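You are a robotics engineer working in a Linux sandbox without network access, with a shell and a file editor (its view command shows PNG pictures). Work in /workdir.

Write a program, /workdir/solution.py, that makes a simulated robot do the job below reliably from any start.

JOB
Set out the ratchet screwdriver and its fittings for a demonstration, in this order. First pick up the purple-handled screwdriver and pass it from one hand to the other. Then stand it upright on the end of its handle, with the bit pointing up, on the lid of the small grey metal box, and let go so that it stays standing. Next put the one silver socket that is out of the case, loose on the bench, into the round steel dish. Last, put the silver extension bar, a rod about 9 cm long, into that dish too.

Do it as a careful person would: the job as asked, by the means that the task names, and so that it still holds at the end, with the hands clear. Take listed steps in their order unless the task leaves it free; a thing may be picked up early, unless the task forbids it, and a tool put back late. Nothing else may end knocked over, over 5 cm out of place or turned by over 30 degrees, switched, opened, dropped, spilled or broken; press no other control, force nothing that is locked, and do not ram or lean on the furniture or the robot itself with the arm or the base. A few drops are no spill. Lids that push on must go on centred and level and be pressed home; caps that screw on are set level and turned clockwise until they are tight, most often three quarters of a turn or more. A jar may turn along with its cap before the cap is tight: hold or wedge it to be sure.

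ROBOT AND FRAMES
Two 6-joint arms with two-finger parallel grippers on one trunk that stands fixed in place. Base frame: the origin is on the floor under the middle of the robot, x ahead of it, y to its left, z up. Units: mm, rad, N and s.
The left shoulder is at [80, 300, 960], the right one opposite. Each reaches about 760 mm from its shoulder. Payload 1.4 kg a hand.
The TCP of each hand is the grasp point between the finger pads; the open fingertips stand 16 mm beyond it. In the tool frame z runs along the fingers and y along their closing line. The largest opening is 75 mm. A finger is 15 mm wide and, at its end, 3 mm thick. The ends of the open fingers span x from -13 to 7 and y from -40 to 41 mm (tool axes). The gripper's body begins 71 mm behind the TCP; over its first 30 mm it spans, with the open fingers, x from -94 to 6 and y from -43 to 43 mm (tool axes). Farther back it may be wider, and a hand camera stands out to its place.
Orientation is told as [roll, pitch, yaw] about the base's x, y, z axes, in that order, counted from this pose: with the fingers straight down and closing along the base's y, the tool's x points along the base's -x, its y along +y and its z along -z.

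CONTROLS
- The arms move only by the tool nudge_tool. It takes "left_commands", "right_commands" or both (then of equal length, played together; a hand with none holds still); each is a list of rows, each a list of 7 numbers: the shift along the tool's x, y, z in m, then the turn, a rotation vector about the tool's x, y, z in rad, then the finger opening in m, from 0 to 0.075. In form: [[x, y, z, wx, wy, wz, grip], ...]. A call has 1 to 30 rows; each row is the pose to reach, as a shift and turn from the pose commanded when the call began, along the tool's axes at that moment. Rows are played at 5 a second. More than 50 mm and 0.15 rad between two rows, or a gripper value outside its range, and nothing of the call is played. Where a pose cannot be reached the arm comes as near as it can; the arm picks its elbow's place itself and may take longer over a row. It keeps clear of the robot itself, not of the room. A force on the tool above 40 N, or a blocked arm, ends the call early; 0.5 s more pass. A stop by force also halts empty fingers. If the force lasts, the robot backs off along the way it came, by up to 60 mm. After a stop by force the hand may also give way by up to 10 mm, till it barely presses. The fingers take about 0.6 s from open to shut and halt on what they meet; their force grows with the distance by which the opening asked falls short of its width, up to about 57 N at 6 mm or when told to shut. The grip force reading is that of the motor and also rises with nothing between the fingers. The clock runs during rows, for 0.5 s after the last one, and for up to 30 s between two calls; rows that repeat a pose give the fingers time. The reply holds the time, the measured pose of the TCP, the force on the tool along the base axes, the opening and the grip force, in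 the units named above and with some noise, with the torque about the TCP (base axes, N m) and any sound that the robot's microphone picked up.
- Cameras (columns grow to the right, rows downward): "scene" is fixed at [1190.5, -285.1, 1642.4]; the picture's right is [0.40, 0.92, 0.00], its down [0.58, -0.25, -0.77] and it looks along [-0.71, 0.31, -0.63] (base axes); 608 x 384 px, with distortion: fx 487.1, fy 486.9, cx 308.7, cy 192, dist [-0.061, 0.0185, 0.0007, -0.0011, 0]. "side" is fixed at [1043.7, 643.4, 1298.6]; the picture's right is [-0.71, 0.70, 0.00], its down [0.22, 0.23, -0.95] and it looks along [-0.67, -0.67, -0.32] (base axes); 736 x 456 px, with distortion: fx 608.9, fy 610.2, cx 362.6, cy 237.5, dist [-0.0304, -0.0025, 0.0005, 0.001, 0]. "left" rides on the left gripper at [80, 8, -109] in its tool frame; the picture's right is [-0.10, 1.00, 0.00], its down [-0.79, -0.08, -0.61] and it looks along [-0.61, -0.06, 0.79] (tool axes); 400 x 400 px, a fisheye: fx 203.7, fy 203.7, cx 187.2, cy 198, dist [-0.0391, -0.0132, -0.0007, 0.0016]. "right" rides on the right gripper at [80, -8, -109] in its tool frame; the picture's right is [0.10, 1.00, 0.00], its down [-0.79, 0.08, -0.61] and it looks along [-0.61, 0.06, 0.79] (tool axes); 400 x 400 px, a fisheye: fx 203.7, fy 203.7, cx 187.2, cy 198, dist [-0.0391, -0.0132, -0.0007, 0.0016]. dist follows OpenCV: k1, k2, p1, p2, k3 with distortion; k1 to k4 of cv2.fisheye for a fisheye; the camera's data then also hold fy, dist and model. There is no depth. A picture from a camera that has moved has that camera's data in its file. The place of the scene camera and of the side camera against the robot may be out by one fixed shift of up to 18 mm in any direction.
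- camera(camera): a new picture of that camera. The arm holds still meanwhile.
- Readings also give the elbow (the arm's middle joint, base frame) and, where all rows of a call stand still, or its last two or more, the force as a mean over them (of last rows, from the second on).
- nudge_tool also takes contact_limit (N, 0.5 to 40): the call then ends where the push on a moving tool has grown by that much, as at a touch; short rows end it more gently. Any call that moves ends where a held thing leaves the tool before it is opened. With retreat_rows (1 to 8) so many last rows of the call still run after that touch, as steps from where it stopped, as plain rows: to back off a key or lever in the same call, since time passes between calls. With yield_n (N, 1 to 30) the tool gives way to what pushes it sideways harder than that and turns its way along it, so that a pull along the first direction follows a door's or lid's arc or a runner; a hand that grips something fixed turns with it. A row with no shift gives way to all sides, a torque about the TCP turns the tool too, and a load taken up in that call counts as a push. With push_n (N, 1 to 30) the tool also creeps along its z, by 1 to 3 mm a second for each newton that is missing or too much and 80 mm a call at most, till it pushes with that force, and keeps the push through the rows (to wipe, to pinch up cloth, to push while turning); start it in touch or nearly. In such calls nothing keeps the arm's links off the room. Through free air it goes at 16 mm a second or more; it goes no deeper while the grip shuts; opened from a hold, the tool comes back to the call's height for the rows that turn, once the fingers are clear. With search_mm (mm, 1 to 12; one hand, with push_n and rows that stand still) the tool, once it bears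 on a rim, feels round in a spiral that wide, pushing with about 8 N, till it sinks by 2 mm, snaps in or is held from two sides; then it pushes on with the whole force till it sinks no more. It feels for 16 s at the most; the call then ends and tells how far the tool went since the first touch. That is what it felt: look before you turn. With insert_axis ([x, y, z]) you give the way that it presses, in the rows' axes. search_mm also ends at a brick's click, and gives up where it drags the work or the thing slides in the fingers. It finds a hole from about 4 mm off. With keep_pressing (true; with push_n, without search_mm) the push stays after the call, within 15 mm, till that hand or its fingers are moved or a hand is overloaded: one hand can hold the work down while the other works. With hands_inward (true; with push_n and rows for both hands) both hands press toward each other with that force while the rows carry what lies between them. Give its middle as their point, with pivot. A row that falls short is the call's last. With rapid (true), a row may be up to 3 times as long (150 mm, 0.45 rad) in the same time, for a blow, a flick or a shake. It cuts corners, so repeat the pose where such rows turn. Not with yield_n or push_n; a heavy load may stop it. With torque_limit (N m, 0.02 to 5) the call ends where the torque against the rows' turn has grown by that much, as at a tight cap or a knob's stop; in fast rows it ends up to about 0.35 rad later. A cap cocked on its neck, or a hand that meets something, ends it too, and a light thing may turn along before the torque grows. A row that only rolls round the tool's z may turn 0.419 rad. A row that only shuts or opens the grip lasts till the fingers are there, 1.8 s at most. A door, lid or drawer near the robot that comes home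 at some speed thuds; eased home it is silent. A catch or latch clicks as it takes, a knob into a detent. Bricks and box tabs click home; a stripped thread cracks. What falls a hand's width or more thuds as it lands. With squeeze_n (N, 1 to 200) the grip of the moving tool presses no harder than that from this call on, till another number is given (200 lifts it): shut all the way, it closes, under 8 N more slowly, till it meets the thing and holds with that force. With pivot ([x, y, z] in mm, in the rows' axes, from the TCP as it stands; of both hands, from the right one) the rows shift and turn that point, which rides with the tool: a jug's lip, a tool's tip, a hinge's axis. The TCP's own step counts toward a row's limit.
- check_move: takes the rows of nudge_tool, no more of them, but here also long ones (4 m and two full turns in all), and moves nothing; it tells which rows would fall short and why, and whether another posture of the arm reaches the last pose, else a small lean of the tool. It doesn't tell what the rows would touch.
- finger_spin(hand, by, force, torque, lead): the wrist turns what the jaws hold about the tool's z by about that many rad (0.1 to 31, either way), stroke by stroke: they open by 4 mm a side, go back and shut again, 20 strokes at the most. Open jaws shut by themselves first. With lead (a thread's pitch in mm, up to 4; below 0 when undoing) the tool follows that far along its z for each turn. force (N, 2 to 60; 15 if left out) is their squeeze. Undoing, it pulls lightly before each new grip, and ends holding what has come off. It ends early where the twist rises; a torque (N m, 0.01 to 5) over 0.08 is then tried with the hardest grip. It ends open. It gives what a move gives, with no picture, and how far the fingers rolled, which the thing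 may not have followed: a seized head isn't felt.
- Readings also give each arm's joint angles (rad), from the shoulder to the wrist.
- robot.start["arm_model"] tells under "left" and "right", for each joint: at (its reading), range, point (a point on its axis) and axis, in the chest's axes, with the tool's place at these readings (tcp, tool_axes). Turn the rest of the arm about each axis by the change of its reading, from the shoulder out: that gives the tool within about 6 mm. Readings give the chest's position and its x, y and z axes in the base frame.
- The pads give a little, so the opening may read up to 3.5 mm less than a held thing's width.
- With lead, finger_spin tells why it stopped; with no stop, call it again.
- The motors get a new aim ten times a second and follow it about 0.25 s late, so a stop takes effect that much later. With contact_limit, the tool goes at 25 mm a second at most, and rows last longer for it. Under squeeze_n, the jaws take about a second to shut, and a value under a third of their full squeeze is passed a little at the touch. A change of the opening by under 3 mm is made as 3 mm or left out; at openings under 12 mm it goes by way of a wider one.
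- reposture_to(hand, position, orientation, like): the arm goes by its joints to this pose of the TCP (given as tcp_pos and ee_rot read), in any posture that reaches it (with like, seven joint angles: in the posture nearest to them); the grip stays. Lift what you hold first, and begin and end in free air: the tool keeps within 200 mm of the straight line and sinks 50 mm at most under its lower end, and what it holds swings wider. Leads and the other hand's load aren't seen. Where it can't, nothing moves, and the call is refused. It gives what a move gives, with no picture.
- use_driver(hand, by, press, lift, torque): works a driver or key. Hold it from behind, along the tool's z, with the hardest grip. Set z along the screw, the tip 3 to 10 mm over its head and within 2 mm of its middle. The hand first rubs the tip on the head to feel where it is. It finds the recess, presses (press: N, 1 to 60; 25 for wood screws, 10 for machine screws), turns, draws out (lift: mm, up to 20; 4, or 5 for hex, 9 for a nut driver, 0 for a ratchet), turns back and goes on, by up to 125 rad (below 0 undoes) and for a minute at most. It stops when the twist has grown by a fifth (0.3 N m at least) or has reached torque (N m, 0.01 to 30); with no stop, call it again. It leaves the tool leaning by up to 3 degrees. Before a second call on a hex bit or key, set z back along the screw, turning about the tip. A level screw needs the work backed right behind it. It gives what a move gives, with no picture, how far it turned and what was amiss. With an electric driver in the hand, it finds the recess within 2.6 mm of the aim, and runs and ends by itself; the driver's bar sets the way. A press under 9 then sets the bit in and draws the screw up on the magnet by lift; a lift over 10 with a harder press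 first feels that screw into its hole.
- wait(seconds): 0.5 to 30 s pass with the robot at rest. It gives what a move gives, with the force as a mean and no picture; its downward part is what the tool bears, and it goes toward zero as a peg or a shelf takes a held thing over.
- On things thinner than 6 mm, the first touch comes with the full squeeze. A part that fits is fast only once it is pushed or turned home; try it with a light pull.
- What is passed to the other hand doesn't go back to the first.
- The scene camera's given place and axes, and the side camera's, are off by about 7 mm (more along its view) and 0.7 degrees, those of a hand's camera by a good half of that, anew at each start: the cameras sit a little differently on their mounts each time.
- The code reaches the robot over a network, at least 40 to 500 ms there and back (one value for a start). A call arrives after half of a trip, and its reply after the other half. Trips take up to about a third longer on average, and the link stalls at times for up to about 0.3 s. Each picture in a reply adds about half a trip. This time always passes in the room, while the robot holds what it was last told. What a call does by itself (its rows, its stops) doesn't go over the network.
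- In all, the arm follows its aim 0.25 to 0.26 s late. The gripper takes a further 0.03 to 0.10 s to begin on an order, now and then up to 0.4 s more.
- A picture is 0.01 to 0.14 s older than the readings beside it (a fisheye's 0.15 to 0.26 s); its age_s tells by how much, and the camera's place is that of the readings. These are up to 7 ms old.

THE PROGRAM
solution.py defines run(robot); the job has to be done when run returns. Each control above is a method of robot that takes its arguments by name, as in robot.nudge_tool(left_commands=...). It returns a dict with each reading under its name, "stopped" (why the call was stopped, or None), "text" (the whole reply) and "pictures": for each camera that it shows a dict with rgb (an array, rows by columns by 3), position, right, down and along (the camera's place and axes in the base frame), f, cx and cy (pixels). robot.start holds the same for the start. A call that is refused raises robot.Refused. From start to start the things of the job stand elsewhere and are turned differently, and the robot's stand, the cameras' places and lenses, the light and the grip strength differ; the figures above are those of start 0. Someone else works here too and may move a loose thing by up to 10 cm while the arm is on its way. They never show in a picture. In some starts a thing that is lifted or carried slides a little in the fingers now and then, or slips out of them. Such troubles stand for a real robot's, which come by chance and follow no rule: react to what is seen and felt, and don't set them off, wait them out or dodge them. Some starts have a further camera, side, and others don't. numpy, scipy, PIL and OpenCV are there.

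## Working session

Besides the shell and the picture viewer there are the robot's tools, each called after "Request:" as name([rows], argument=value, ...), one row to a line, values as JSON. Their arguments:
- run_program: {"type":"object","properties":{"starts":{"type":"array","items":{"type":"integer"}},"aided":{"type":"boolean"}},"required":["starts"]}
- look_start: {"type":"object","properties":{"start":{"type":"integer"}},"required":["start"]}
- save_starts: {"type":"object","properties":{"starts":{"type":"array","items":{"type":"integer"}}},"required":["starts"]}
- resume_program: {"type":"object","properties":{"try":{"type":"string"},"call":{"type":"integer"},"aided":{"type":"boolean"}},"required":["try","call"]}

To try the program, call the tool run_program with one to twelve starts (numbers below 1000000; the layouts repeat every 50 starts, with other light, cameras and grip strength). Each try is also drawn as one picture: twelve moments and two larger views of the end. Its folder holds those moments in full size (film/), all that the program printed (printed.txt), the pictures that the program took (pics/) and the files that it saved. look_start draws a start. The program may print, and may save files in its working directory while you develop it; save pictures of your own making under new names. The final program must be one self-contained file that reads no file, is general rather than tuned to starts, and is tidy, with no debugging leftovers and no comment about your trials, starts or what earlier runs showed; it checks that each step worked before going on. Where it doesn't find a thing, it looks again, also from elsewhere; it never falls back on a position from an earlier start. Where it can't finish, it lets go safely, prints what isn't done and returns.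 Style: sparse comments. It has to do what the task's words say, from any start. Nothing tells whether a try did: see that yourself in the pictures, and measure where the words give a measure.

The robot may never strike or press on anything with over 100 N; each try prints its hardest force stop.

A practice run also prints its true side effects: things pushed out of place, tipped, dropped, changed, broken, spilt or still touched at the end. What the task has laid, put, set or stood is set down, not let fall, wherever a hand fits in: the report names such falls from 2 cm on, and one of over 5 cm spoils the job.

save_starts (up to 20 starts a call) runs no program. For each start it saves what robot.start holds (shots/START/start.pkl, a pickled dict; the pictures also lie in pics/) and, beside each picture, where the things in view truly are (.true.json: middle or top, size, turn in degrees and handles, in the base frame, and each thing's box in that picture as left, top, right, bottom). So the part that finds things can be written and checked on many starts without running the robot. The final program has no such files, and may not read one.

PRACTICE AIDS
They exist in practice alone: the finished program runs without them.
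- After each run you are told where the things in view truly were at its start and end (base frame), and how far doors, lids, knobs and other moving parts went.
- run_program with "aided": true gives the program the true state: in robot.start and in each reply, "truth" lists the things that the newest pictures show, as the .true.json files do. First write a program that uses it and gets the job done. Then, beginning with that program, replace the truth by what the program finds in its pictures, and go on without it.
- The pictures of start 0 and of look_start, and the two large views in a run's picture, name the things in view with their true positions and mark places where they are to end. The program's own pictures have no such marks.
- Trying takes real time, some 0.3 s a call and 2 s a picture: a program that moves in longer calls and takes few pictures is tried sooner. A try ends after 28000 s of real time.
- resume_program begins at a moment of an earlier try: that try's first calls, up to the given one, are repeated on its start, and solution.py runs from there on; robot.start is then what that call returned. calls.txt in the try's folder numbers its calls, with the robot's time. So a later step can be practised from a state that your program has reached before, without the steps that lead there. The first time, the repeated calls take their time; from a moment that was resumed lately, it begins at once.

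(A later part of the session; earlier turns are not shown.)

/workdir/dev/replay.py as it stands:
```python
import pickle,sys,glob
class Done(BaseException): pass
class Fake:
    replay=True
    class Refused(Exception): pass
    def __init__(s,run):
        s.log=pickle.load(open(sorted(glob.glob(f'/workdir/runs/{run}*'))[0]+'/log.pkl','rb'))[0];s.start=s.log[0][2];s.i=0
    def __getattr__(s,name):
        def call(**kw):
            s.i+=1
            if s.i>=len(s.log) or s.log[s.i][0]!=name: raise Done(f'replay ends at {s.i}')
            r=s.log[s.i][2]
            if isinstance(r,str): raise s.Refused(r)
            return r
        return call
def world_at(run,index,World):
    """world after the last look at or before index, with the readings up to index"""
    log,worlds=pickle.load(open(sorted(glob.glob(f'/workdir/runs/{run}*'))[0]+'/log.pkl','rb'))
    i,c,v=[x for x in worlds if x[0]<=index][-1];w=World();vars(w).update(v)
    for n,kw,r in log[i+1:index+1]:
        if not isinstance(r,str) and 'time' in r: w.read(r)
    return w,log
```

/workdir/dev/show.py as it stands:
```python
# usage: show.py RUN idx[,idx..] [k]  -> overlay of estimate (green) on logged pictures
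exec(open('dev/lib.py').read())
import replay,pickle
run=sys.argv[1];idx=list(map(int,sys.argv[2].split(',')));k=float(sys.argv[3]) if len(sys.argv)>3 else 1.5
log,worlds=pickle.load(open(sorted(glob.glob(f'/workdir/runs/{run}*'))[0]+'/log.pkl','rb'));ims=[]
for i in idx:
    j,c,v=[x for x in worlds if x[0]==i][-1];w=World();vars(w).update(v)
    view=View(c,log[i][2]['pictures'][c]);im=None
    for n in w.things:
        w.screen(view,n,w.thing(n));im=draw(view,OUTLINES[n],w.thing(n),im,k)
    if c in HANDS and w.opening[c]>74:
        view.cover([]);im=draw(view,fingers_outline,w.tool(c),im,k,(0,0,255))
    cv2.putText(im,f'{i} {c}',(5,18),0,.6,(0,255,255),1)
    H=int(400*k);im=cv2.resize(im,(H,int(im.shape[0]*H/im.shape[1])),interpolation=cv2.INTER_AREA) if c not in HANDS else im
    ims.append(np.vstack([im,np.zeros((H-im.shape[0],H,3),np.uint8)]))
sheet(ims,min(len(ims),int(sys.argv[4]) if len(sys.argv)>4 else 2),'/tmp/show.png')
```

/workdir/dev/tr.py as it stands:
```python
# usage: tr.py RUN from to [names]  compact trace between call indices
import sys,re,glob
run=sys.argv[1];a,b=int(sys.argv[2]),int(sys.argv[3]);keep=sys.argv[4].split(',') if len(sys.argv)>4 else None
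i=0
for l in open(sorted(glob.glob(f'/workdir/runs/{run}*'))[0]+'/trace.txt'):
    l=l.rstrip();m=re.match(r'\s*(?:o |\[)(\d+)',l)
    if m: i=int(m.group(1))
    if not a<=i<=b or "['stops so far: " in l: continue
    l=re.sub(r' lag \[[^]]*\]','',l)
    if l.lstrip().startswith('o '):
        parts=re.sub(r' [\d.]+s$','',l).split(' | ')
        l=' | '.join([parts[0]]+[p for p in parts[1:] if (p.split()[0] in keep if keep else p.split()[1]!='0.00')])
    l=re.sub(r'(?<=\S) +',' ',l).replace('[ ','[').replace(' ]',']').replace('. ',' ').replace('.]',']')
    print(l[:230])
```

Request:
run_program(starts=[3,7,12,14,18,25], aided=true)

```text
start 3: the program ran to its end; ended at 281 s after 156 calls; force stops 0; side effects: extension bar was let fall 3 cm into its place; picture: runs/016_start3/film.png
truly, at the start (base frame, mm): ratchet screwdriver middle [452.0, -400.0, 916.0], turned -90.0 degrees; box cover plate middle [480.0, 100.0, 941.0], turned -90.0 degrees; thirteen millimetre socket middle [403.0, -86.0, 912.0], turned -156.0 degrees; steel parts dish middle [790.0, 57.0, 921.0], turned 133.0 degrees; extension bar middle [624.0, -119.0, 906.0], turned -90.0 degrees; front cover screw middle [452.0, 148.0, 941.0], turned -90.0 degrees; ratchet collar middle [513.0, -400.0, 917.0], turned to -0.0 degrees (shut -24.0, open 24.0); die-cast box middle [480.0, 100.0, 920.0], turned -90.0 degrees; magnetic bit holder middle [560.0, -400.0, 919.0], turned to -0.0 degrees (shut 0.0, open 360.0); back cover screw middle [508.0, 52.0, 941.0], turned -90.0 degrees; cross-head bit middle [606.0, -400.0, 920.0], turned -90.0 degrees
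truly, at the end (base frame, mm): ratchet screwdriver middle [482.0, 98.0, 997.0], turned -3.0 degrees; box cover plate middle [480.0, 100.0, 941.0], turned -90.0 degrees; thirteen millimetre socket middle [755.0, 79.0, 926.0], turned -115.0 degrees; steel parts dish middle [790.0, 57.0, 921.0], turned 134.0 degrees; extension bar middle [786.0, 52.0, 920.0], turned -119.0 degrees; magnetic bit holder middle [482.0, 98.0, 1105.0], turned to -0.0 degrees (shut 0.0, open 360.0); ratchet collar middle [482.0, 98.0, 1057.0], turned to 0.0 degrees (shut -24.0, open 24.0); cross-head bit middle [482.0, 98.0, 1151.0], turned -3.0 degrees; die-cast box middle [480.0, 100.0, 920.0], turned -90.0 degrees
truly, parts that move: ratchet collar turns from -24 (shut) to 24 (open) degrees: -0 at the start, -0 to -0 on the way, 0 at the end; magnetic bit holder turns from 0 (shut) to 360 (open) degrees: -0 at the start, -0 to -0 on the way, -0 at the end; clear bit cover turns from 0 (shut) to 200 (open) degrees: 200 at the start, 200 to 200 on the way, 200 at the end; purple case lid turns from 0 (shut) to 191 (open) degrees: 190.6 at the start, 190.6 to 190.6 on the way, 190.6 at the end

calls 157 t 278.8

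start 7: the program ran to its end; ended at 318 s after 183 calls; force stops 0; side effects: none; picture: runs/016_start7/film.png
truly, at the start (base frame, mm): ratchet screwdriver middle [452.0, -300.0, 916.0], turned -90.0 degrees; box cover plate middle [480.0, 200.0, 941.0], turned -90.0 degrees; thirteen millimetre socket middle [548.0, 124.0, 912.0], turned -107.0 degrees; steel parts dish middle [672.0, 282.0, 921.0], turned -122.0 degrees; extension bar middle [624.0, -19.0, 906.0], turned -90.0 degrees; front cover screw middle [452.0, 248.0, 941.0], turned -90.0 degrees; die-cast box middle [480.0, 200.0, 920.0], turned -90.0 degrees; ratchet collar middle [513.0, -300.0, 917.0], turned to -0.0 degrees (shut -24.0, open 24.0); magnetic bit holder middle [560.0, -300.0, 919.0], turned to -0.0 degrees (shut 0.0, open 360.0); back cover screw middle [508.0, 152.0, 941.0], turned -90.0 degrees; cross-head bit middle [606.0, -300.0, 920.0], turned -90.0 degrees
truly, at the end (base frame, mm): ratchet screwdriver middle [480.0, 198.0, 997.0], turned -10.0 degrees; box cover plate middle [480.0, 200.0, 941.0], turned -90.0 degrees; thirteen millimetre socket middle [684.0, 322.0, 926.0], turned -135.0 degrees; steel parts dish middle [672.0, 282.0, 921.0], turned -122.0 degrees; extension bar middle [675.0, 253.0, 920.0], turned -100.0 degrees; magnetic bit holder middle [480.0, 198.0, 1105.0], turned to -0.9 degrees (shut 0.0, open 360.0); ratchet collar middle [480.0, 198.0, 1057.0], turned to 0.0 degrees (shut -24.0, open 24.0); front cover screw middle [452.0, 248.0, 941.0], turned -90.0 degrees; cross-head bit middle [480.0, 198.0, 1151.0], turned -11.0 degrees; die-cast box middle [480.0, 200.0, 920.0], turned -90.0 degrees; back cover screw middle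 [508.0, 152.0, 941.0], turned -90.0 degrees
truly, parts that move: ratchet collar turns from -24 (shut) to 24 (open) degrees: -0 at the start, -0 to -0 on the way, 0 at the end; magnetic bit holder turns from 0 (shut) to 360 (open) degrees: -0 at the start, -0.9 to -0 on the way, -0.9 at the end; clear bit cover turns from 0 (shut) to 200 (open) degrees: 200 at the start, 200 to 200 on the way, 200 at the end; purple case lid turns from 0 (shut) to 191 (open) degrees: 190.6 at the start, 190.6 to 190.6 on the way, 190.6 at the end
Trouble: the driver has left the right hand.
calls 184 t 315.8

start 12: the program ran to its end; ended at 320 s after 166 calls; force stops 0; side effects: none; picture: runs/016_start12/film.png
truly, at the start (base frame, mm): ratchet screwdriver middle [452.0, -250.0, 916.0], turned -90.0 degrees; box cover plate middle [480.0, 250.0, 941.0], turned -90.0 degrees; thirteen millimetre socket middle [446.0, -52.0, 912.0], turned 119.0 degrees; steel parts dish middle [802.0, 221.0, 921.0], turned 22.0 degrees; extension bar middle [624.0, 31.0, 906.0], turned -90.0 degrees; front cover screw middle [452.0, 298.0, 941.0], turned -90.0 degrees; die-cast box middle [480.0, 250.0, 920.0], turned -90.0 degrees; ratchet collar middle [513.0, -250.0, 917.0], turned to -0.0 degrees (shut -24.0, open 24.0); back cover screw middle [508.0, 202.0, 941.0], turned -90.0 degrees; magnetic bit holder middle [560.0, -250.0, 919.0], turned to -0.0 degrees (shut 0.0, open 360.0); cross-head bit middle [606.0, -250.0, 920.0], turned -90.0 degrees
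truly, at the end (base frame, mm): ratchet screwdriver middle [492.0, 224.0, 997.0], turned -1.0 degrees; box cover plate middle [480.0, 250.0, 941.0], turned -90.0 degrees; thirteen millimetre socket middle [756.0, 228.0, 926.0], turned 130.0 degrees; steel parts dish middle [802.0, 221.0, 921.0], turned 22.0 degrees; extension bar middle [789.0, 226.0, 920.0], turned -18.0 degrees; magnetic bit holder middle [492.0, 224.0, 1105.0], turned to -0.0 degrees (shut 0.0, open 360.0); front cover screw middle [452.0, 298.0, 941.0], turned -90.0 degrees; ratchet collar middle [492.0, 224.0, 1057.0], turned to -0.0 degrees (shut -24.0, open 24.0); cross-head bit middle [492.0, 224.0, 1151.0], turned -1.0 degrees; die-cast box middle [480.0, 250.0, 920.0], turned -90.0 degrees; back cover screw middle [508.0, 202.0, 941.0], turned -90.0 degrees
truly, parts that move: ratchet collar turns from -24 (shut) to 24 (open) degrees: -0 at the start, -0 to -0 on the way, -0 at the end; magnetic bit holder turns from 0 (shut) to 360 (open) degrees: -0 at the start, -0 to -0 on the way, -0 at the end; clear bit cover turns from 0 (shut) to 200 (open) degrees: 200 at the start, 200 to 200 on the way, 200 at the end; purple case lid turns from 0 (shut) to 191 (open) degrees: 190.6 at the start, 190.6 to 190.6 on the way, 190.6 at the end; shaft clip slides from 0 (shut) to 2 (open) mm: -0 at the start, -0 to -0 on the way, -0 at the end
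Trouble: the socket is seen to lie elsewhere.
calls 167 t 317.6

start 14: the program ran to its end; ended at 191 s after 120 calls; force stops 0; side effects: none; picture: runs/016_start14/film.png
truly, at the start (base frame, mm): ratchet screwdriver middle [452.0, -300.0, 916.0], turned -90.0 degrees; box cover plate middle [480.0, 200.0, 941.0], turned -90.0 degrees; thirteen millimetre socket middle [496.0, 112.0, 912.0], turned -96.0 degrees; steel parts dish middle [791.0, 145.0, 921.0], turned 133.0 degrees; extension bar middle [624.0, -19.0, 906.0], turned -90.0 degrees; die-cast box middle [480.0, 200.0, 920.0], turned -90.0 degrees; ratchet collar middle [513.0, -300.0, 917.0], turned to -0.0 degrees (shut -24.0, open 24.0); magnetic bit holder middle [560.0, -300.0, 919.0], turned to -0.0 degrees (shut 0.0, open 360.0); back cover screw middle [508.0, 152.0, 941.0], turned -90.0 degrees; cross-head bit middle [606.0, -300.0, 920.0], turned -90.0 degrees
truly, at the end (base frame, mm): ratchet screwdriver middle [482.0, 200.0, 997.0], turned -3.0 degrees; box cover plate middle [480.0, 200.0, 941.0], turned -90.0 degrees; thirteen millimetre socket middle [496.0, 110.0, 912.0], turned -98.0 degrees; steel parts dish middle [791.0, 145.0, 921.0], turned 133.0 degrees; extension bar middle [624.0, -19.0, 906.0], turned -90.0 degrees; magnetic bit holder middle [482.0, 200.0, 1105.0], turned to 0.0 degrees (shut 0.0, open 360.0); ratchet collar middle [482.0, 200.0, 1057.0], turned to 0.0 degrees (shut -24.0, open 24.0); cross-head bit middle [482.0, 200.0, 1151.0], turned -3.0 degrees; die-cast box middle [480.0, 200.0, 920.0], turned -90.0 degrees
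truly, parts that move: ratchet collar turns from -24 (shut) to 24 (open) degrees: -0 at the start, -0 to -0 on the way, 0 at the end; magnetic bit holder turns from 0 (shut) to 360 (open) degrees: -0 at the start, -0 to -0 on the way, 0 at the end; clear bit cover turns from 0 (shut) to 200 (open) degrees: 200 at the start, 200 to 200 on the way, 200 at the end; purple case lid turns from 0 (shut) to 191 (open) degrees: 190.6 at the start, 190.6 to 190.6 on the way, 190.6 at the end
Trouble: neither hand can get at the socket.
Trouble: neither hand can get at the socket.
Trouble: neither hand can get at the socket.
Trouble: neither hand can get at the socket.
Trouble: the socket is not seen where it was.
Trouble: neither hand can get at the socket.
Trouble: neither hand can get at the socket.
Trouble: neither hand can get at the socket.
Not done: putting the socket in the dish; putting the extension bar in the dish; leaving the screwdriver standing with the hands clear.
calls 121 t 183.1

start 18: the program ran to its end; ended at 284 s after 175 calls; force stops 0; side effects: extension bar was let fall 2 cm into its place; picture: runs/016_start18/film.png
truly, at the start (base frame, mm): ratchet screwdriver middle [452.0, -500.0, 916.0], turned -90.0 degrees; box cover plate middle [480.0, 0.0, 941.0], turned -90.0 degrees; thirteen millimetre socket middle [382.0, -147.0, 912.0], turned -32.0 degrees; steel parts dish middle [728.0, 63.0, 921.0], turned 57.0 degrees; extension bar middle [624.0, -219.0, 906.0], turned -90.0 degrees; ratchet collar middle [513.0, -500.0, 917.0], turned to -0.0 degrees (shut -24.0, open 24.0); magnetic bit holder middle [560.0, -500.0, 919.0], turned to -0.0 degrees (shut 0.0, open 360.0); front cover screw middle [452.0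, 48.0, 941.0], turned -90.0 degrees; cross-head bit middle [606.0, -500.0, 920.0], turned -90.0 degrees; die-cast box middle [480.0, 0.0, 920.0], turned -90.0 degrees; back cover screw middle [508.0, -48.0, 941.0], turned -90.0 degrees
truly, at the end (base frame, mm): ratchet screwdriver middle [480.0, -3.0, 997.0], turned -3.0 degrees; box cover plate middle [480.0, 0.0, 941.0], turned -90.0 degrees; thirteen millimetre socket middle [720.0, 99.0, 926.0], turned -8.0 degrees; steel parts dish middle [728.0, 63.0, 921.0], turned 57.0 degrees; extension bar middle [733.0, 82.0, 920.0], turned 82.0 degrees; front cover screw middle [452.0, 48.0, 941.0], turned -90.0 degrees; magnetic bit holder middle [480.0, -3.0, 1105.0], turned to -0.0 degrees (shut 0.0, open 360.0); ratchet collar middle [480.0, -3.0, 1057.0], turned to 0.0 degrees (shut -24.0, open 24.0); cross-head bit middle [480.0, -3.0, 1151.0], turned -3.0 degrees; back cover screw middle [508.0, -48.0, 941.0], turned -90.0 degrees; die-cast box middle [480.0, 0.0, 920.0], turned -90.0 degrees
truly, parts that move: ratchet collar turns from -24 (shut) to 24 (open) degrees: -0 at the start, -0 to -0 on the way, 0 at the end; magnetic bit holder turns from 0 (shut) to 360 (open) degrees: -0 at the start, -0 to -0 on the way, -0 at the end; clear bit cover turns from 0 (shut) to 200 (open) degrees: 200 at the start, 200 to 200 on the way, 200 at the end; purple case lid turns from 0 (shut) to 191 (open) degrees: 190.6 at the start, 190.6 to 190.6 on the way, 190.6 at the end
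Trouble: the bar has left the right hand.
calls 176 t 283.2

start 25: the program ran to its end; ended at 282 s after 180 calls; force stops 1, the hardest at 40 N; side effects: none; picture: runs/016_start25/film.png
truly, at the start (base frame, mm): ratchet screwdriver middle [452.0, -500.0, 916.0], turned -90.0 degrees; box cover plate middle [480.0, 0.0, 941.0], turned -90.0 degrees; thirteen millimetre socket middle [368.0, -223.0, 912.0], turned -69.0 degrees; steel parts dish middle [762.0, -18.0, 921.0], turned 89.0 degrees; extension bar middle [624.0, -219.0, 906.0], turned -90.0 degrees; ratchet collar middle [513.0, -500.0, 917.0], turned to -0.0 degrees (shut -24.0, open 24.0); magnetic bit holder middle [560.0, -500.0, 919.0], turned to -0.0 degrees (shut 0.0, open 360.0); front cover screw middle [452.0, 48.0, 941.0], turned -90.0 degrees; cross-head bit middle [606.0, -500.0, 920.0], turned -90.0 degrees; die-cast box middle [480.0, 0.0, 920.0], turned -90.0 degrees; back cover screw middle [508.0, -48.0, 941.0], turned -90.0 degrees
truly, at the end (base frame, mm): ratchet screwdriver middle [479.0, -3.0, 997.0], turned 2.0 degrees; box cover plate middle [480.0, 0.0, 941.0], turned -90.0 degrees; thirteen millimetre socket middle [714.0, -10.0, 926.0], turned -68.0 degrees; steel parts dish middle [762.0, -18.0, 921.0], turned 89.0 degrees; extension bar middle [783.0, -44.0, 920.0], turned -40.0 degrees; back cover screw middle [508.0, -48.0, 941.0], turned -90.0 degrees; ratchet collar middle [479.0, -3.0, 1057.0], turned to -0.0 degrees (shut -24.0, open 24.0); magnetic bit holder middle [479.0, -3.0, 1105.0], turned to 0.0 degrees (shut 0.0, open 360.0); cross-head bit middle [479.0, -3.0, 1151.0], turned 2.0 degrees; front cover screw middle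 [452.0, 48.0, 941.0], turned -90.0 degrees; die-cast box middle [480.0, 0.0, 920.0], turned -90.0 degrees
truly, parts that move: ratchet collar turns from -24 (shut) to 24 (open) degrees: -0 at the start, -0 to -0 on the way, -0 at the end; magnetic bit holder turns from 0 (shut) to 360 (open) degrees: -0 at the start, -0 to -0 on the way, 0 at the end; clear bit cover turns from 0 (shut) to 200 (open) degrees: 200 at the start, 200 to 200 on the way, 200 at the end; purple case lid turns from 0 (shut) to 191 (open) degrees: 190.6 at the start, 190.6 to 190.6 on the way, 190.6 at the end
Trouble: the second hand does not see the screwdriver.
Trouble: the right arm was halted: stopped in row 8 (right hand): the force on the tool passed its limit at 40 N (the readings are from after the stop); the commanded pose is now the measured one.
calls 181 t 281.0
```

```bash
cd /workdir; python3 dev/tr.py 016_start14 0 12 socket,box | cut -c1-150; echo ...; python3 dev/tr.py 016_start14 72 112 socket,box | cut -c1-150
```

```text
o 0 scene | box 0.65 [-12.8 -9.2 -0] | socket 0.85 [-19.3 5.7 -3.5]
o 0 right
o 0 left
o 0 side | box 0.71 [-8.7 -7.9 -0.1] | socket 0.00 [-16.2 7 -3.5]
[0 t0] begin
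  slide left x1 to [295 300 1015] err [-0.8 0.2 -4.3] [-0 0.6 -0] w 74.9 F [-2 0 -3]
  slide right x1 to [298 -303 1015] err [-0.3 -0 -2.7] [0 0.5 -0.1] w 74.9 F [0 -1 -2]
 [2 t9] take_stock
   travel left x1 to [330 330 1090] err [-2.8 -0.1 1.2] [0.1 0.3 0.2] w 74.9 F [0 -1 -1]
   travel right x1 to [330 -330 1090] err [-2.2 0.3 -0.3] [0 0.5 -0.1] w 74.9 F [0 1 -2]
  o 5 scene | box 0.64 [-8.3 -9.4 -0.1] | socket 0.72 [-15.9 5.6 -3.5]
  o 6 side | box 0.70 [-8.5 -9.2 -0.2] | socket 0.00 [-16 5.7 -3.5]
  o 7 left | box 0.66 [0.9 -4.6 -0] | socket 0.00 [-7.6 10.7 -3.5]
  o 8 right | box 0.69 [2.3 -3.6 -0.1] | socket 0.00 [-6.3 11.7 -3.5]
[8 t15] set_driver
 * plan_spots (0, 0) (-26, -10) (-26, 10) (26, -10) (26, 10)
 [8 t15] find driver
  o 9 scene | box 0.65 [2.2 -3.7 -0.1]
  o 10 side | box 0.70 [2.1 -3.6 -0.1]
 * plan_grasp [39.02 0 0.5 1] 0.5
 [10 t15] pick right driver offer
   clasp right 75 -> 74.9
  * plan_grasp [39.02 0 0.5 1] 0.5
   travel right x1 to [428 -303 979] err [1.6 -0.1 7.2] [0.4 -1.1 0.6] w 74.9 F [-0 -0 2]
...
  o 72 right | box 0.60 [9.6 -2.9 -0.3] | socket 0.00 [1.1 11.2 -3.5]
  [72 t127] release left driver
    clasp left 75 -> 74.9
   slide left x1 to [451 222 1062] err [4.9 -0.2 10.1] [-0.1 -1.8 0.2] w 74.9 F [4 -0 -1]
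  o 75 left | box 0.00 [9.3 -2.7 -0.4]
  o 76 right | box 0.61 [9.4 -3 -0.4]
[76 t131] stow socket
 [76 t131] find socket
  o 77 scene | box 0.61 [9.4 -3 -0.4] | socket 0.75 [1 11.3 -3.5]
  o 78 side | box 0.64 [9.4 -3 -0.4] | socket 0.00 [1 11.2 -3.5]
 * plan_stow 1000 None False
Trouble: neither hand can get at the socket.
[78 t131] clear
  clasp left 75 -> 74.9
  slide left x1 to [436 232 1129] err [-1.4 0.9 -8.7] [-0.2 1.2 0.2] w 74.9 F [1 -2 -3]
  clasp right 75 -> 74.9
  slide right x1 to [418 68 1143] err [-0.5 3.6 1.4] [0.3 -0.1 -0.4] w 74.9 F [4 5 4]
  travel left x1 to [330 330 1090] err [-1.4 -2.3 2.9] [-0.6 -0.4 -0] w 74.9 F [-2 -1 -3]
  travel right x1 to [330 -330 1090] err [-1.9 0.5 2.5] [0.3 -0.1 0.1] w 74.9 F [2 0 2]
[84 t149] stow socket
 [84 t149] find socket
  o 85 scene | box 0.62 [9.4 -3.2 -0.4] | socket 0.74 [0 11.4 -3.5]
  o 86 side | box 0.66 [9.4 -3.2 -0.4] | socket 0.00 [0.1 11.4 -3.5]
 * plan_stow 1000 None False
Trouble: neither hand can get at the socket.
[86 t149] clear
[86 t149] stow socket
 [86 t149] find socket
  o 87 scene | box 0.62 [9.4 -3.2 -0.4] | socket 0.91 [1.3 11.2 -3.5]
  o 88 side | box 0.67 [9.4 -3.2 -0.4] | socket 0.00 [1.3 11.2 -3.5]
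 * plan_stow 1000 None False
Trouble: neither hand can get at the socket.
[88 t149] clear
[88 t149] take_stock
 o 89 scene | box 0.61 [9.3 -3.2 -0.4] | socket 0.89 [1.5 11.2 -3.5]
 o 90 side | box 0.65 [9 -3.1 -0.4] | socket 0.00 [1.3 11.4 -3.5]
 o 91 left | box 0.63 [9 -3.3 -0.5] | socket 0.00 [1.2 11.2 -3.5]
 o 92 right | box 0.64 [9.1 -3.1 -0.5] | socket 0.00 [1.3 11.4 -3.5]
[92 t149] stow socket
 [92 t149] find socket
  o 93 scene | box 0.61 [9.1 -3.1 -0.5] | socket 0.75 [1 11.4 -3.5]
  o 94 side | box 0.67 [9.1 -3.1 -0.5] | socket 0.00 [1 11.4 -3.5]
 * plan_stow 1000 None False
Trouble: neither hand can get at the socket.
[94 t149] clear
[94 t149] stow socket
 [94 t149] find socket
  o 95 scene | box 0.62 [9.1 -3.2 -0.5] | socket 0.75 [0.2 11.3 -3.5]
  o 96 side | box 0.66 [9.1 -3.2 -0.5] | socket 0.00 [0.2 11.3 -3.5]
 * plan_stow 69.7 right False
 [96 t149] pick right socket
   clasp right 40 -> 40.1
  * plan_grasp [0 -0.05 0.86 0.55] 12.6
   travel right x1 to [495 98 978] err [0.1 -2.2 5.6] [-0.2 -0.4 -0.4] w 40.1 F [-3 -1 0]
  o 99 right | box 0.71 [9.1 -2.8 -0.5] | socket 0.00 [0.2 11.7 -3.5]
  o 100 scene | box 0.55 [9.1 -2.8 -0.5] | socket 0.76 [-0.1 12.1 -3.5]
  o 101 side | box 0.63 [9.1 -2.8 -0.5] | socket 0.00 [-0.1 12.1 -3.5]
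   slide right x1 to [496 104 960] err [-1.3 -1.1 1.3] [0.3 0 -0.2] w 40.1 F [-1 -1 0]
   slide right x1 to [496 109 944] err [0.3 0.3 1.2] [0.3 -0 0.4] w 40.1 F [-3 -1 1]
  o 104 right | box 0.00 [9.2 -2.6 -0.5] | socket 0.00 [0.1 12.3 -3.5]
  o 105 scene | box 0.53 [9.2 -2.5 -0.5] | socket 0.00 [0.1 12.3 -3.5]
  o 106 side | box 0.54 [9.2 -2.5 -0.5] | socket 0.00 [0 12.3 -3.5]
  o 107 left | box 0.62 [9.2 -2.5 -0.6] | socket 0.00 [0 12.3 -3.5]
Trouble: the socket is not seen where it was.
[107 t172] clear
  clasp right 40 -> 40.1
  slide right x1 to [498 55 990] err [-0.4 4.8 -17.7] [-1.3 1.3 0.1] w 40.1 F [0 2 -1]
  travel right x1 to [330 -330 1090] err [0.7 1.5 9.9] [0.3 -1.8 0.5] w 40.1 F [1 0 0]
[110 t183] stow socket
 [110 t183] find socket
  o 111 scene | box 0.62 [9.2 -2.5 -0.6] | socket 0.68 [-0.1 13.7 -3.5]
  o 112 side | box 0.67 [9.2 -2.5 -0.6] | socket 0.00 [-0.1 13.7 -3.5]
 * plan_stow 1000 None False
Trouble: neither hand can get at the socket.
[112 t183] clear
[112 t183] take_stock
```

```bash
cd /workdir; python3 dev/tr.py 016_start25 20 75 driver | cut -c1-170
```

```text
  [22 t44] seize right driver offer
    clasp right 0 -> 31.9
   slide right x2 to [418 -504 981] err [-1.5 1.1 -0] [0.1 0.3 0.1] w 31.9 F [3 -1 -1]
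  o 26 right | driver 0.61 [-14.7 -2.2 3.2]
 [26 t49] hand_over
   clasp left 75 -> 75.0
  * plan_offer [477.16 -125.86 984.89] 6.1
   travel right x1 to [477 -126 985] err [2.2 -2.6 2.9] [0 0.3 -0.6] w 31.9 F [2 -1 -2]
   slide right x1 to [477 -126 985] err [0.6 0.4 2.7] [0.2 -0.6 -0.1] w 31.9 F [3 -1 -2]
  o 30 right | driver 0.56 [-12.3 -1.7 1.6]
  * plan_take [78.77 1.1 -0.06] 5.4
   travel left x1 to [501 -61 1031] err [1.6 3.7 4.7] [-0.3 -1 -0.1] w 75.0 F [-7 3 -2]
  o 32 left | driver 0.00 [-11.6 -1.9 1.3]
Trouble: the second hand does not see the screwdriver.
[32 t65] clear
  clasp left 75 -> 75.0
  slide left x1 to [499 -40 1079] err [-0.8 -4.3 2] [-0.3 -0.1 -0.3] w 75.0 F [2 -1 2]
  travel left x1 to [330 330 1090] err [2.2 -1.3 -3.2] [-0.7 0.1 -0.2] w 75.0 F [2 -0 2]
[35 t73] set_driver
 [35 t73] hand_over
   clasp left 75 -> 75.0
  * plan_offer [482.11 166.82 972.16] 5.7
   travel right x1 to [482 167 972] err [-1 -0.2 9] [0.7 -0.6 0] w 31.9 F [-11 -8 -4]
   slide right x1 to [482 167 972] err [0.4 1 1.9] [-0 -0.2 0.4] w 31.9 F [1 -0 1]
  o 39 right | driver 0.55 [-10.7 0.1 2.9]
  * plan_take [78.4 1.1 -0.06] 4.9
   travel left x1 to [484 245 1011] err [-3.7 2.4 -0.6] [1.1 0 0.4] w 75.0 F [-4 -1 -0]
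  o 41 left | driver 0.66 [-2.7 -0.4 3.5]
  * plan_take [78.05 1.1 -0.06] 3.9
   slide left x2 to [506 212 991] err [2.1 -0.5 0.1] [-0.3 -0.4 -0] w 75.0 F [-0 1 1]
  o 44 left | driver 0.63 [-1.9 -0.7 2.7]
  * plan_take [78.07 1.1 -0.06] 3.8
   slide left x2 to [522 181 970] err [1.7 0.7 0.9] [0.1 -0.3 0.1] w 75.0 F [-1 0 1]
  o 47 left | driver 0.70 [-1.8 -0.5 4.5]
  * plan_take [78.06 1.09 -0.06] 3.9
   slide left x2 to [522 181 971] err [1.2 -0.3 -0.6] [0.4 0 0.1] w 75.0 F [0 -1 0]
  [49 t98] seize left driver stand
    clasp left 0 -> 31.1
   clasp right 46 -> 46.0
   slide right x1 to [479 93 1007] err [-2.3 4.5 -1.5] [0.4 -0.1 0.6] w 46.0 F [5 3 1]
   clasp right 75 -> 75.0
   slide left x2 to [520 180 982] err [1.1 1 -5] [0.7 0.6 -0] w 31.1 F [0 -0 -3]
  o 56 left | driver 0.59 [-0.8 0.2 3.4]
 [56 t107] stand
   travel right x1 to [330 -330 1090] err [0.2 1.3 4.9] [0 -1.4 0.3] w 75.0 F [2 0 2]
  [57 t113] find box
   o 58 scene
   o 59 side
  * plan_stand ((0, 0), np.float64(-0.5005241126861488)) 1.0
   travel left x1 to [478 -8 1062] err [-0.1 4.2 8.9] [-0 -0.1 0] w 31.1 F [-1 2 0]
   slide left x1 to [478 -8 1052] err [-0.7 -0.2 -1.1] [-0.1 0.2 -0.2] w 31.1 F [2 0 0]
  o 62 left | driver 0.58 [1.1 -3.5 1.4] tilt[0.3 2.6] true[-0.4 3.3] z980.6
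  * plan_view [367.75 -80.69 1089.7] 2.7
   travel right x1 to [368 -81 1090] err [1.1 -2.8 -1.6] [-0.9 0.8 -0.1] w 75.0 F [3 2 2]
  o 64 right | driver 0.77 [-1.2 -4.8 1.7] tilt[-0.6 3.4] true[-0.7 3.3] z980.6
   slide left x4 to [480 -11 1039] err [0.1 -0.2 -2.8] [0.1 0.2 -0.1] w 31.1 F [1 -1 -3]
  * plan_view [469.73 -113.68 1093.84] 0.5
   travel right x1 to [470 -114 1094] err [-3 2.3 0.3] [-1 -0.9 -0.1] w 75.0 F [-6 1 -3]
  o 70 right | driver 0.68 [-2.6 -6.3 0.1] tilt[0.4 -0.2] true[0.4 0.4] z958.5
   slide left x4 to [481 -11 1029] err [0.5 -0 -0.2] [-0 -0.2 0.1] w 31.1 F [2 -1 -0]
  * plan_view [430.73 -91.59 1109.69] 0.0
   travel right x1 to [431 -92 1110] err [2.3 -0.5 -3.5] [0.1 0.9 0.5] w 75.0 F [4 0 2]
```

```bash
cd /workdir; export OMP_NUM_THREADS=1; python3 dev/pts.py socket 30 6 016_start14:5,6,7,8,99,100; cp /tmp/show.png /tmp/a.png; python3 dev/show.py 016_start25 7,32 1.4 2; grep -B7 -A22 "halted" runs/016_start25/trace.txt | grep -v "TEXT" | sed -E 's/ \| (box|driver) [^|]*//g; s/lag \[[^]]*\]//; s/ +/ /g' | cut -c1-170
```

```text
 o 113 left| dish 0.00 [ -3.3 -16.9 0. ]| bar 0.00 [ -7.7 -14.1 -0.4] | socket 0.00 [ 2.2 -11.6 0.8] 0.2s
 o 114 right| dish 0.79 [ -2.9 -16.8 0. ]| bar 0.00 [ -7.4 -14.1 -0.4] | socket 0.51 [ -0.3 -15.5 -3.8] 0.2s
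 * plan_release [ 0.39 1.06 0.21 -50.84 9.88 13.85] 18.4
 . travel right x1 to [694. -31. 978.] err [ 1. 0.8 -4.8] [0. 0.8 0.3] w 16.8 F [3. 2. 1.]
 . slide right x2 to [697. -30. 966.] err [-0.9 -0.1 -3.2] [-0. 0.4 -0.2] w 16.8 F [-3. -1. -3.]
 o 118 right| dish 0.57 [ -3.1 -16.9 0. ]| bar 0.00 [ -7.5 -14.2 -0.4] | socket 0.56 [ -5.7 -15.8 -1.6] 0.1s
Trouble: the right arm was halted: stopped in row 8 (right hand): the force on the tool passed its limit at 40 N (the readings are from after the stop); the commanded pos
[119 t205] clear
[120 t206] stow socket
 [120 t206] deliver right socket
 [120 t206] find dish
 o 121 scene| dish 0.81 [ -3. -16.9 0. ] 0.1s
 o 122 side| dish 0.82 [ -3. -16.9 0. ] 0.1s
 * plan_release [ 0.29 1.05 0.1 -50.61 -10.2 8.71] 15.8
 . travel right x1 to [693. -51. 996.] err [-2.9 0.2 -8.4] [-0.3 1.7 0.1] w 16.6 F [-11. -5. -8.]
 o 124 scene| dish 0.83 [ -3. -16.9 0. ]| bar 0.59 [ -7.5 -14.2 -0.4] | socket 0.00 [ -0.5 -13.8 1.9] 0.1s
 o 125 side| dish 0.82 [ -3.1 -16.9 0. ]| bar 0.58 [ -7.4 -14.2 -0.4] | socket 0.00 [ -0.5 -13.8 1.9] 0.2s
 o 126 left| dish 0.00 [ -2.9 -17.2 0. ]| bar 0.00 [ -7.3 -14.5 -0.4] | socket 0.00 [ -0.3 -14.1 1.9] 0.2s
 o 127 right| dish 0.75 [ -2.3 -16.9 0. ]| bar 0.00 [ -6.8 -14.3 -0.4] | socket 0.63 [ -1.4 -14.1 -0.7] 0.2s
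 * plan_release [ 0.43 1.07 0.3 -51.6 2.41 11.91] 17.7
 . travel right x1 to [699. -39. 978.] err [ 1. 2.1 40.3] [ 0.8 -4.1 0. ] w 16.6 F [3. 2. 3.]
 . slide right x4 to [703. -37. 966.] err [ 0. 0.1 -7.1] [-0.1 0.6 -0. ] w 16.6 F [-12. -4. -2.]
```

View /tmp/a.png

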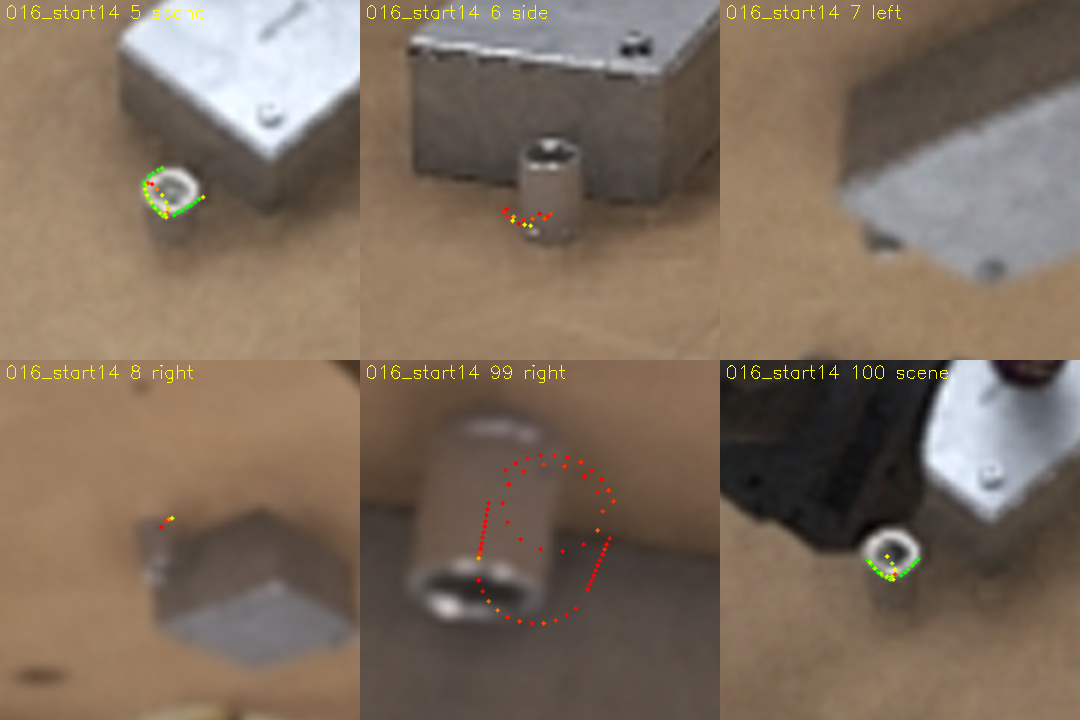

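View /tmp/show.png

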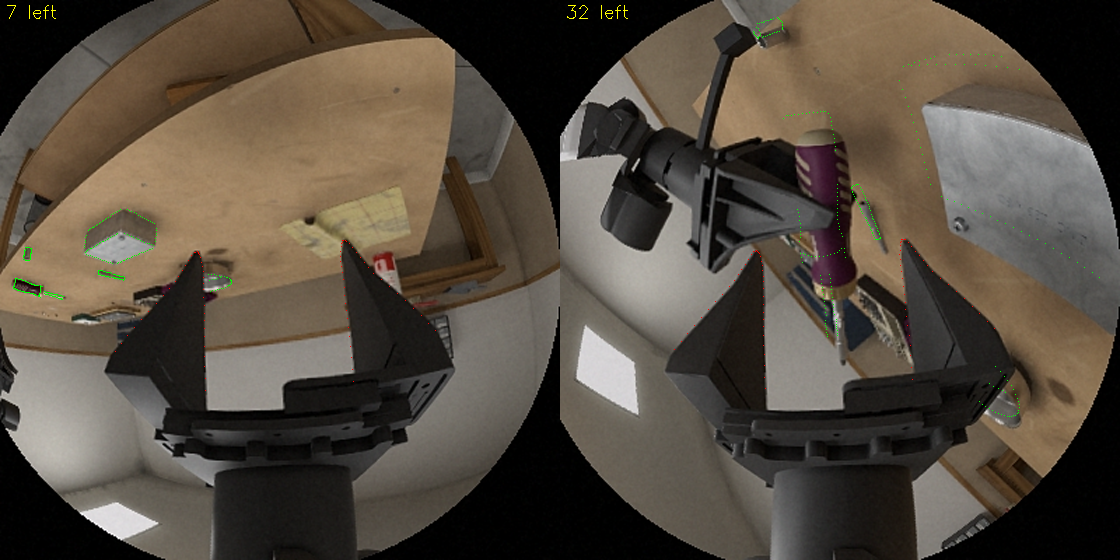

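```bash
cd /workdir; export OMP_NUM_THREADS=1; python3 dev/track.py 016_start25 108 140; python3 - <<'E'
import pickle
log=pickle.load(open('runs/016_start25/log.pkl','rb'))[0]
for i in (110,115,116,117,119,120,123,128,129,130,131,132):
    r=log[i][2];print(i,r['right_tcp_pos'],r['right_joint angles'],r['right_wrist_force'],r['time'])
print(log[119][2]['text'][:400])
E
```

```text
110 r 21 dc [  9.2  85.4 -99.8  -3.6  -1.1  11.8] dq [  9.3  83.8 -98.9  -3.9  -0.7  11.4] lag [ 0.1  1.4 -1.7  0.7 -0.3  0.3] z c/q 1034.6 1040.3 q [56. 34. 23.]
115 r 5 dc [ 0.8  3.8 -0.3 -2.9  1.7  1.9] dq [ 0.7  5.7 -3.5 -0.9  1.3  1.9] lag [ 0.2 -0.5  1.5 -1.4  0.2  0.3] z c/q 1002.4 1003.6 q [61. 30. 22.]
116 r 3 dc [ 0.1 -0.5  3.2 -3.4  0.5 -0.1] dq [ 0.2  0.4  3.5 -4.   0.6  0.2] lag [ 0.1 -1.4  1.2 -0.8  0.   0. ] z c/q 995.4 985.3 q [62. 34. 18.]
117 r 4 dc [-0.1 -0.9 -0.3  0.6 -0.2 -0.3] dq [-0.  -1.1  0.4  0.5  0.  -0. ] lag [ 0.  -1.3  0.5 -0.6 -0.2 -0.2] z c/q 1006.3 993.0 q [61. 34. 19.]
119 r 8 dc [ -0.2  11.5 -18.    8.   -0.3  -0.3] dq [-0.3  4.6 -6.  -2.9  0.  -0.2] lag [  0.2   5.6 -11.5  10.2  -0.5  -0.3] z c/q 981.3 995.8 q [65. 28. 16.]
123 r 6 dc [ 0.2 -7.6  1.2  8.7  5.1 -3.3] dq [ 0.3 -5.5  0.4 11.6  4.9 -3.1] lag [-0.1 -2.   0.8 -3.   0.2 -0.2] z c/q 1044.8 1016.8 q [60. 28. 28.]
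128 r 7 dc [-1.8  0.8  2.7 -7.  -8.2  6.5] dq [-1.6 -1.2  0.4 -6.5 -7.7  6. ] lag [-0.3 -0.1  3.2 -3.5 -0.3  0.2] z c/q 1041.0 1052.5 q [59. 29. 21.]
129 r 8 dc [-0.3  3.5  2.3 -1.7 -0.5  0.5] dq [-0.3  1.8  6.1 -3.2 -0.8  0.3] lag [-0.3  1.6 -0.7 -1.9  0.   0.3] z c/q 987.7 994.8 q [60. 35. 18.]
130 r 3 dc [ 0.   1.7 -3.7  1.6  0.3  0.1] dq [ 0.   1.6 -4.2  1.4  0.2  0.1] lag [-0.3  1.6 -0.1 -1.7  0.1  0.4] z c/q 991.0 1003.6 q [62. 31. 19.]
131 r 3 dc [0.  0.  0.6 0.2 0.1 0. ] dq [ 0.   0.6  0.4  0.5 -0.  -0. ] lag [-0.3  1.1  0.1 -2.1  0.2  0.4] z c/q 985.4 991.4 q [63. 31. 20.]
132 r 3 dc [-0.  -0.6  0.2 -0.4  0.1  0.1] dq [-0.   0.1  0.1 -0.3  0.1  0.2] lag [-0.3  0.4  0.1 -2.1  0.3  0.3] z c/q 992.0 990.7 q [63. 31. 20.]
134 r 5 dc [ 0.2  0.3  3.1 -4.   0.2 -0.3] dq [ 0.1  0.9  2.2 -3.   0.4 -0. ] lag [-0.2 -0.2  1.1 -3.   0.1  0. ] z c/q 978.2 973.9 q [64. 33. 17.]
135 r 3 dc [0. 0. 0. 0. 0. 0.] dq [-0.  -0.1  0.3 -0.8 -0.2 -0. ] lag [-0.2 -0.1  0.8 -2.2  0.3  0. ] z c/q 978.2 975.6 q [63. 34. 16.]
136 r 9 dc [-0.1 -7.2  0.1  7.1 -0.1 -0.1] dq [-0.1 -6.4 -1.2  7.4 -0.1 -0. ] lag [-0.2 -0.9  2.2 -2.5  0.2 -0. ] z c/q 1037.7 1035.6 q [57. 32. 23.]
140 r 3 dc [0. 0. 0. 0. 0. 0.] dq [-0.   0.1 -0.3  0.2 -0.  -0. ] lag [-0.2 -1.   2.5 -2.7  0.2 -0. ] z c/q 1037.7 1036.0 q [57. 32. 23.]
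110 [685.0, -14.5, 1040.3] [0.407, 0.97, 0.0, 0.586, 0.408, 1.534, 0.201] [-14.9, -7.1, -5.8] 195.6
115 [694.5, -3.4, 1003.6] [0.419, 1.07, 0.0, 0.531, 0.387, 1.557, 0.234] [3.2, 1.8, 1.4] 199.8
116 [698.3, -1.5, 985.3] [0.422, 1.077, 0.0, 0.588, 0.323, 1.567, 0.237] [5.8, 1.9, 0.5] 201.0
117 [696.3, -2.8, 993.0] [0.422, 1.063, 0.0, 0.586, 0.335, 1.567, 0.237] [-2.6, -1.3, -3.3] 202.4
119 [714.4, 1.4, 995.8] [0.417, 1.138, 0.0, 0.496, 0.278, 1.567, 0.232] [1.9, 0.1, -1.4] 204.7
120 [712.0, 0.8, 975.9] [0.417, 1.159, 0.0, 0.494, 0.298, 1.567, 0.232] [1.6, 1.1, -3.3] 205.5
123 [690.4, -23.2, 1016.8] [0.422, 1.042, 0.0, 0.497, 0.483, 1.653, 0.18] [-11.3, -5.3, -7.8] 208.9
128 [698.6, -10.8, 1052.5] [0.394, 1.025, 0.0, 0.499, 0.374, 1.517, 0.284] [3.2, 2.0, 2.6] 214.2
129 [700.3, -11.3, 994.8] [0.391, 1.052, 0.0, 0.611, 0.312, 1.504, 0.29] [-9.3, -3.5, -1.9] 216.5
130 [704.5, -9.8, 1003.6] [0.391, 1.08, 0.0, 0.538, 0.339, 1.506, 0.291] [-12.5, -4.6, -2.9] 217.7
131 [703.1, -10.0, 991.4] [0.391, 1.094, 0.0, 0.538, 0.351, 1.508, 0.291] [3.8, 2.2, 1.0] 218.9
132 [703.8, -10.0, 990.7] [0.391, 1.093, 0.0, 0.546, 0.34, 1.508, 0.297] [-11.5, -4.5, -2.4] 220.1
time: 204.7
left_tcp_pos: [327.6, 337.7, 1082.8]
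left_ee_rot: [-0.058, -0.55, -0.267]
left_wrist_force: [0.2, 0.3, 0.8]
left_mean force: [-0.11, 0.08, -0.6]
left_moment: [0.03, 0.04, 0.0]
left_grip_width: 75.0
left_grip_force: 0.0
left_joint angles: [-0.264, -0.211, 0.0, 1.635, 1.258, 1.251, -0.471]
left_elbow: [26.1, 290.7, 1218.1]
right_tcp_pos: [714.4, 1.4, 995.8]
right_ee_rot: [0.583, -1.162, 
```

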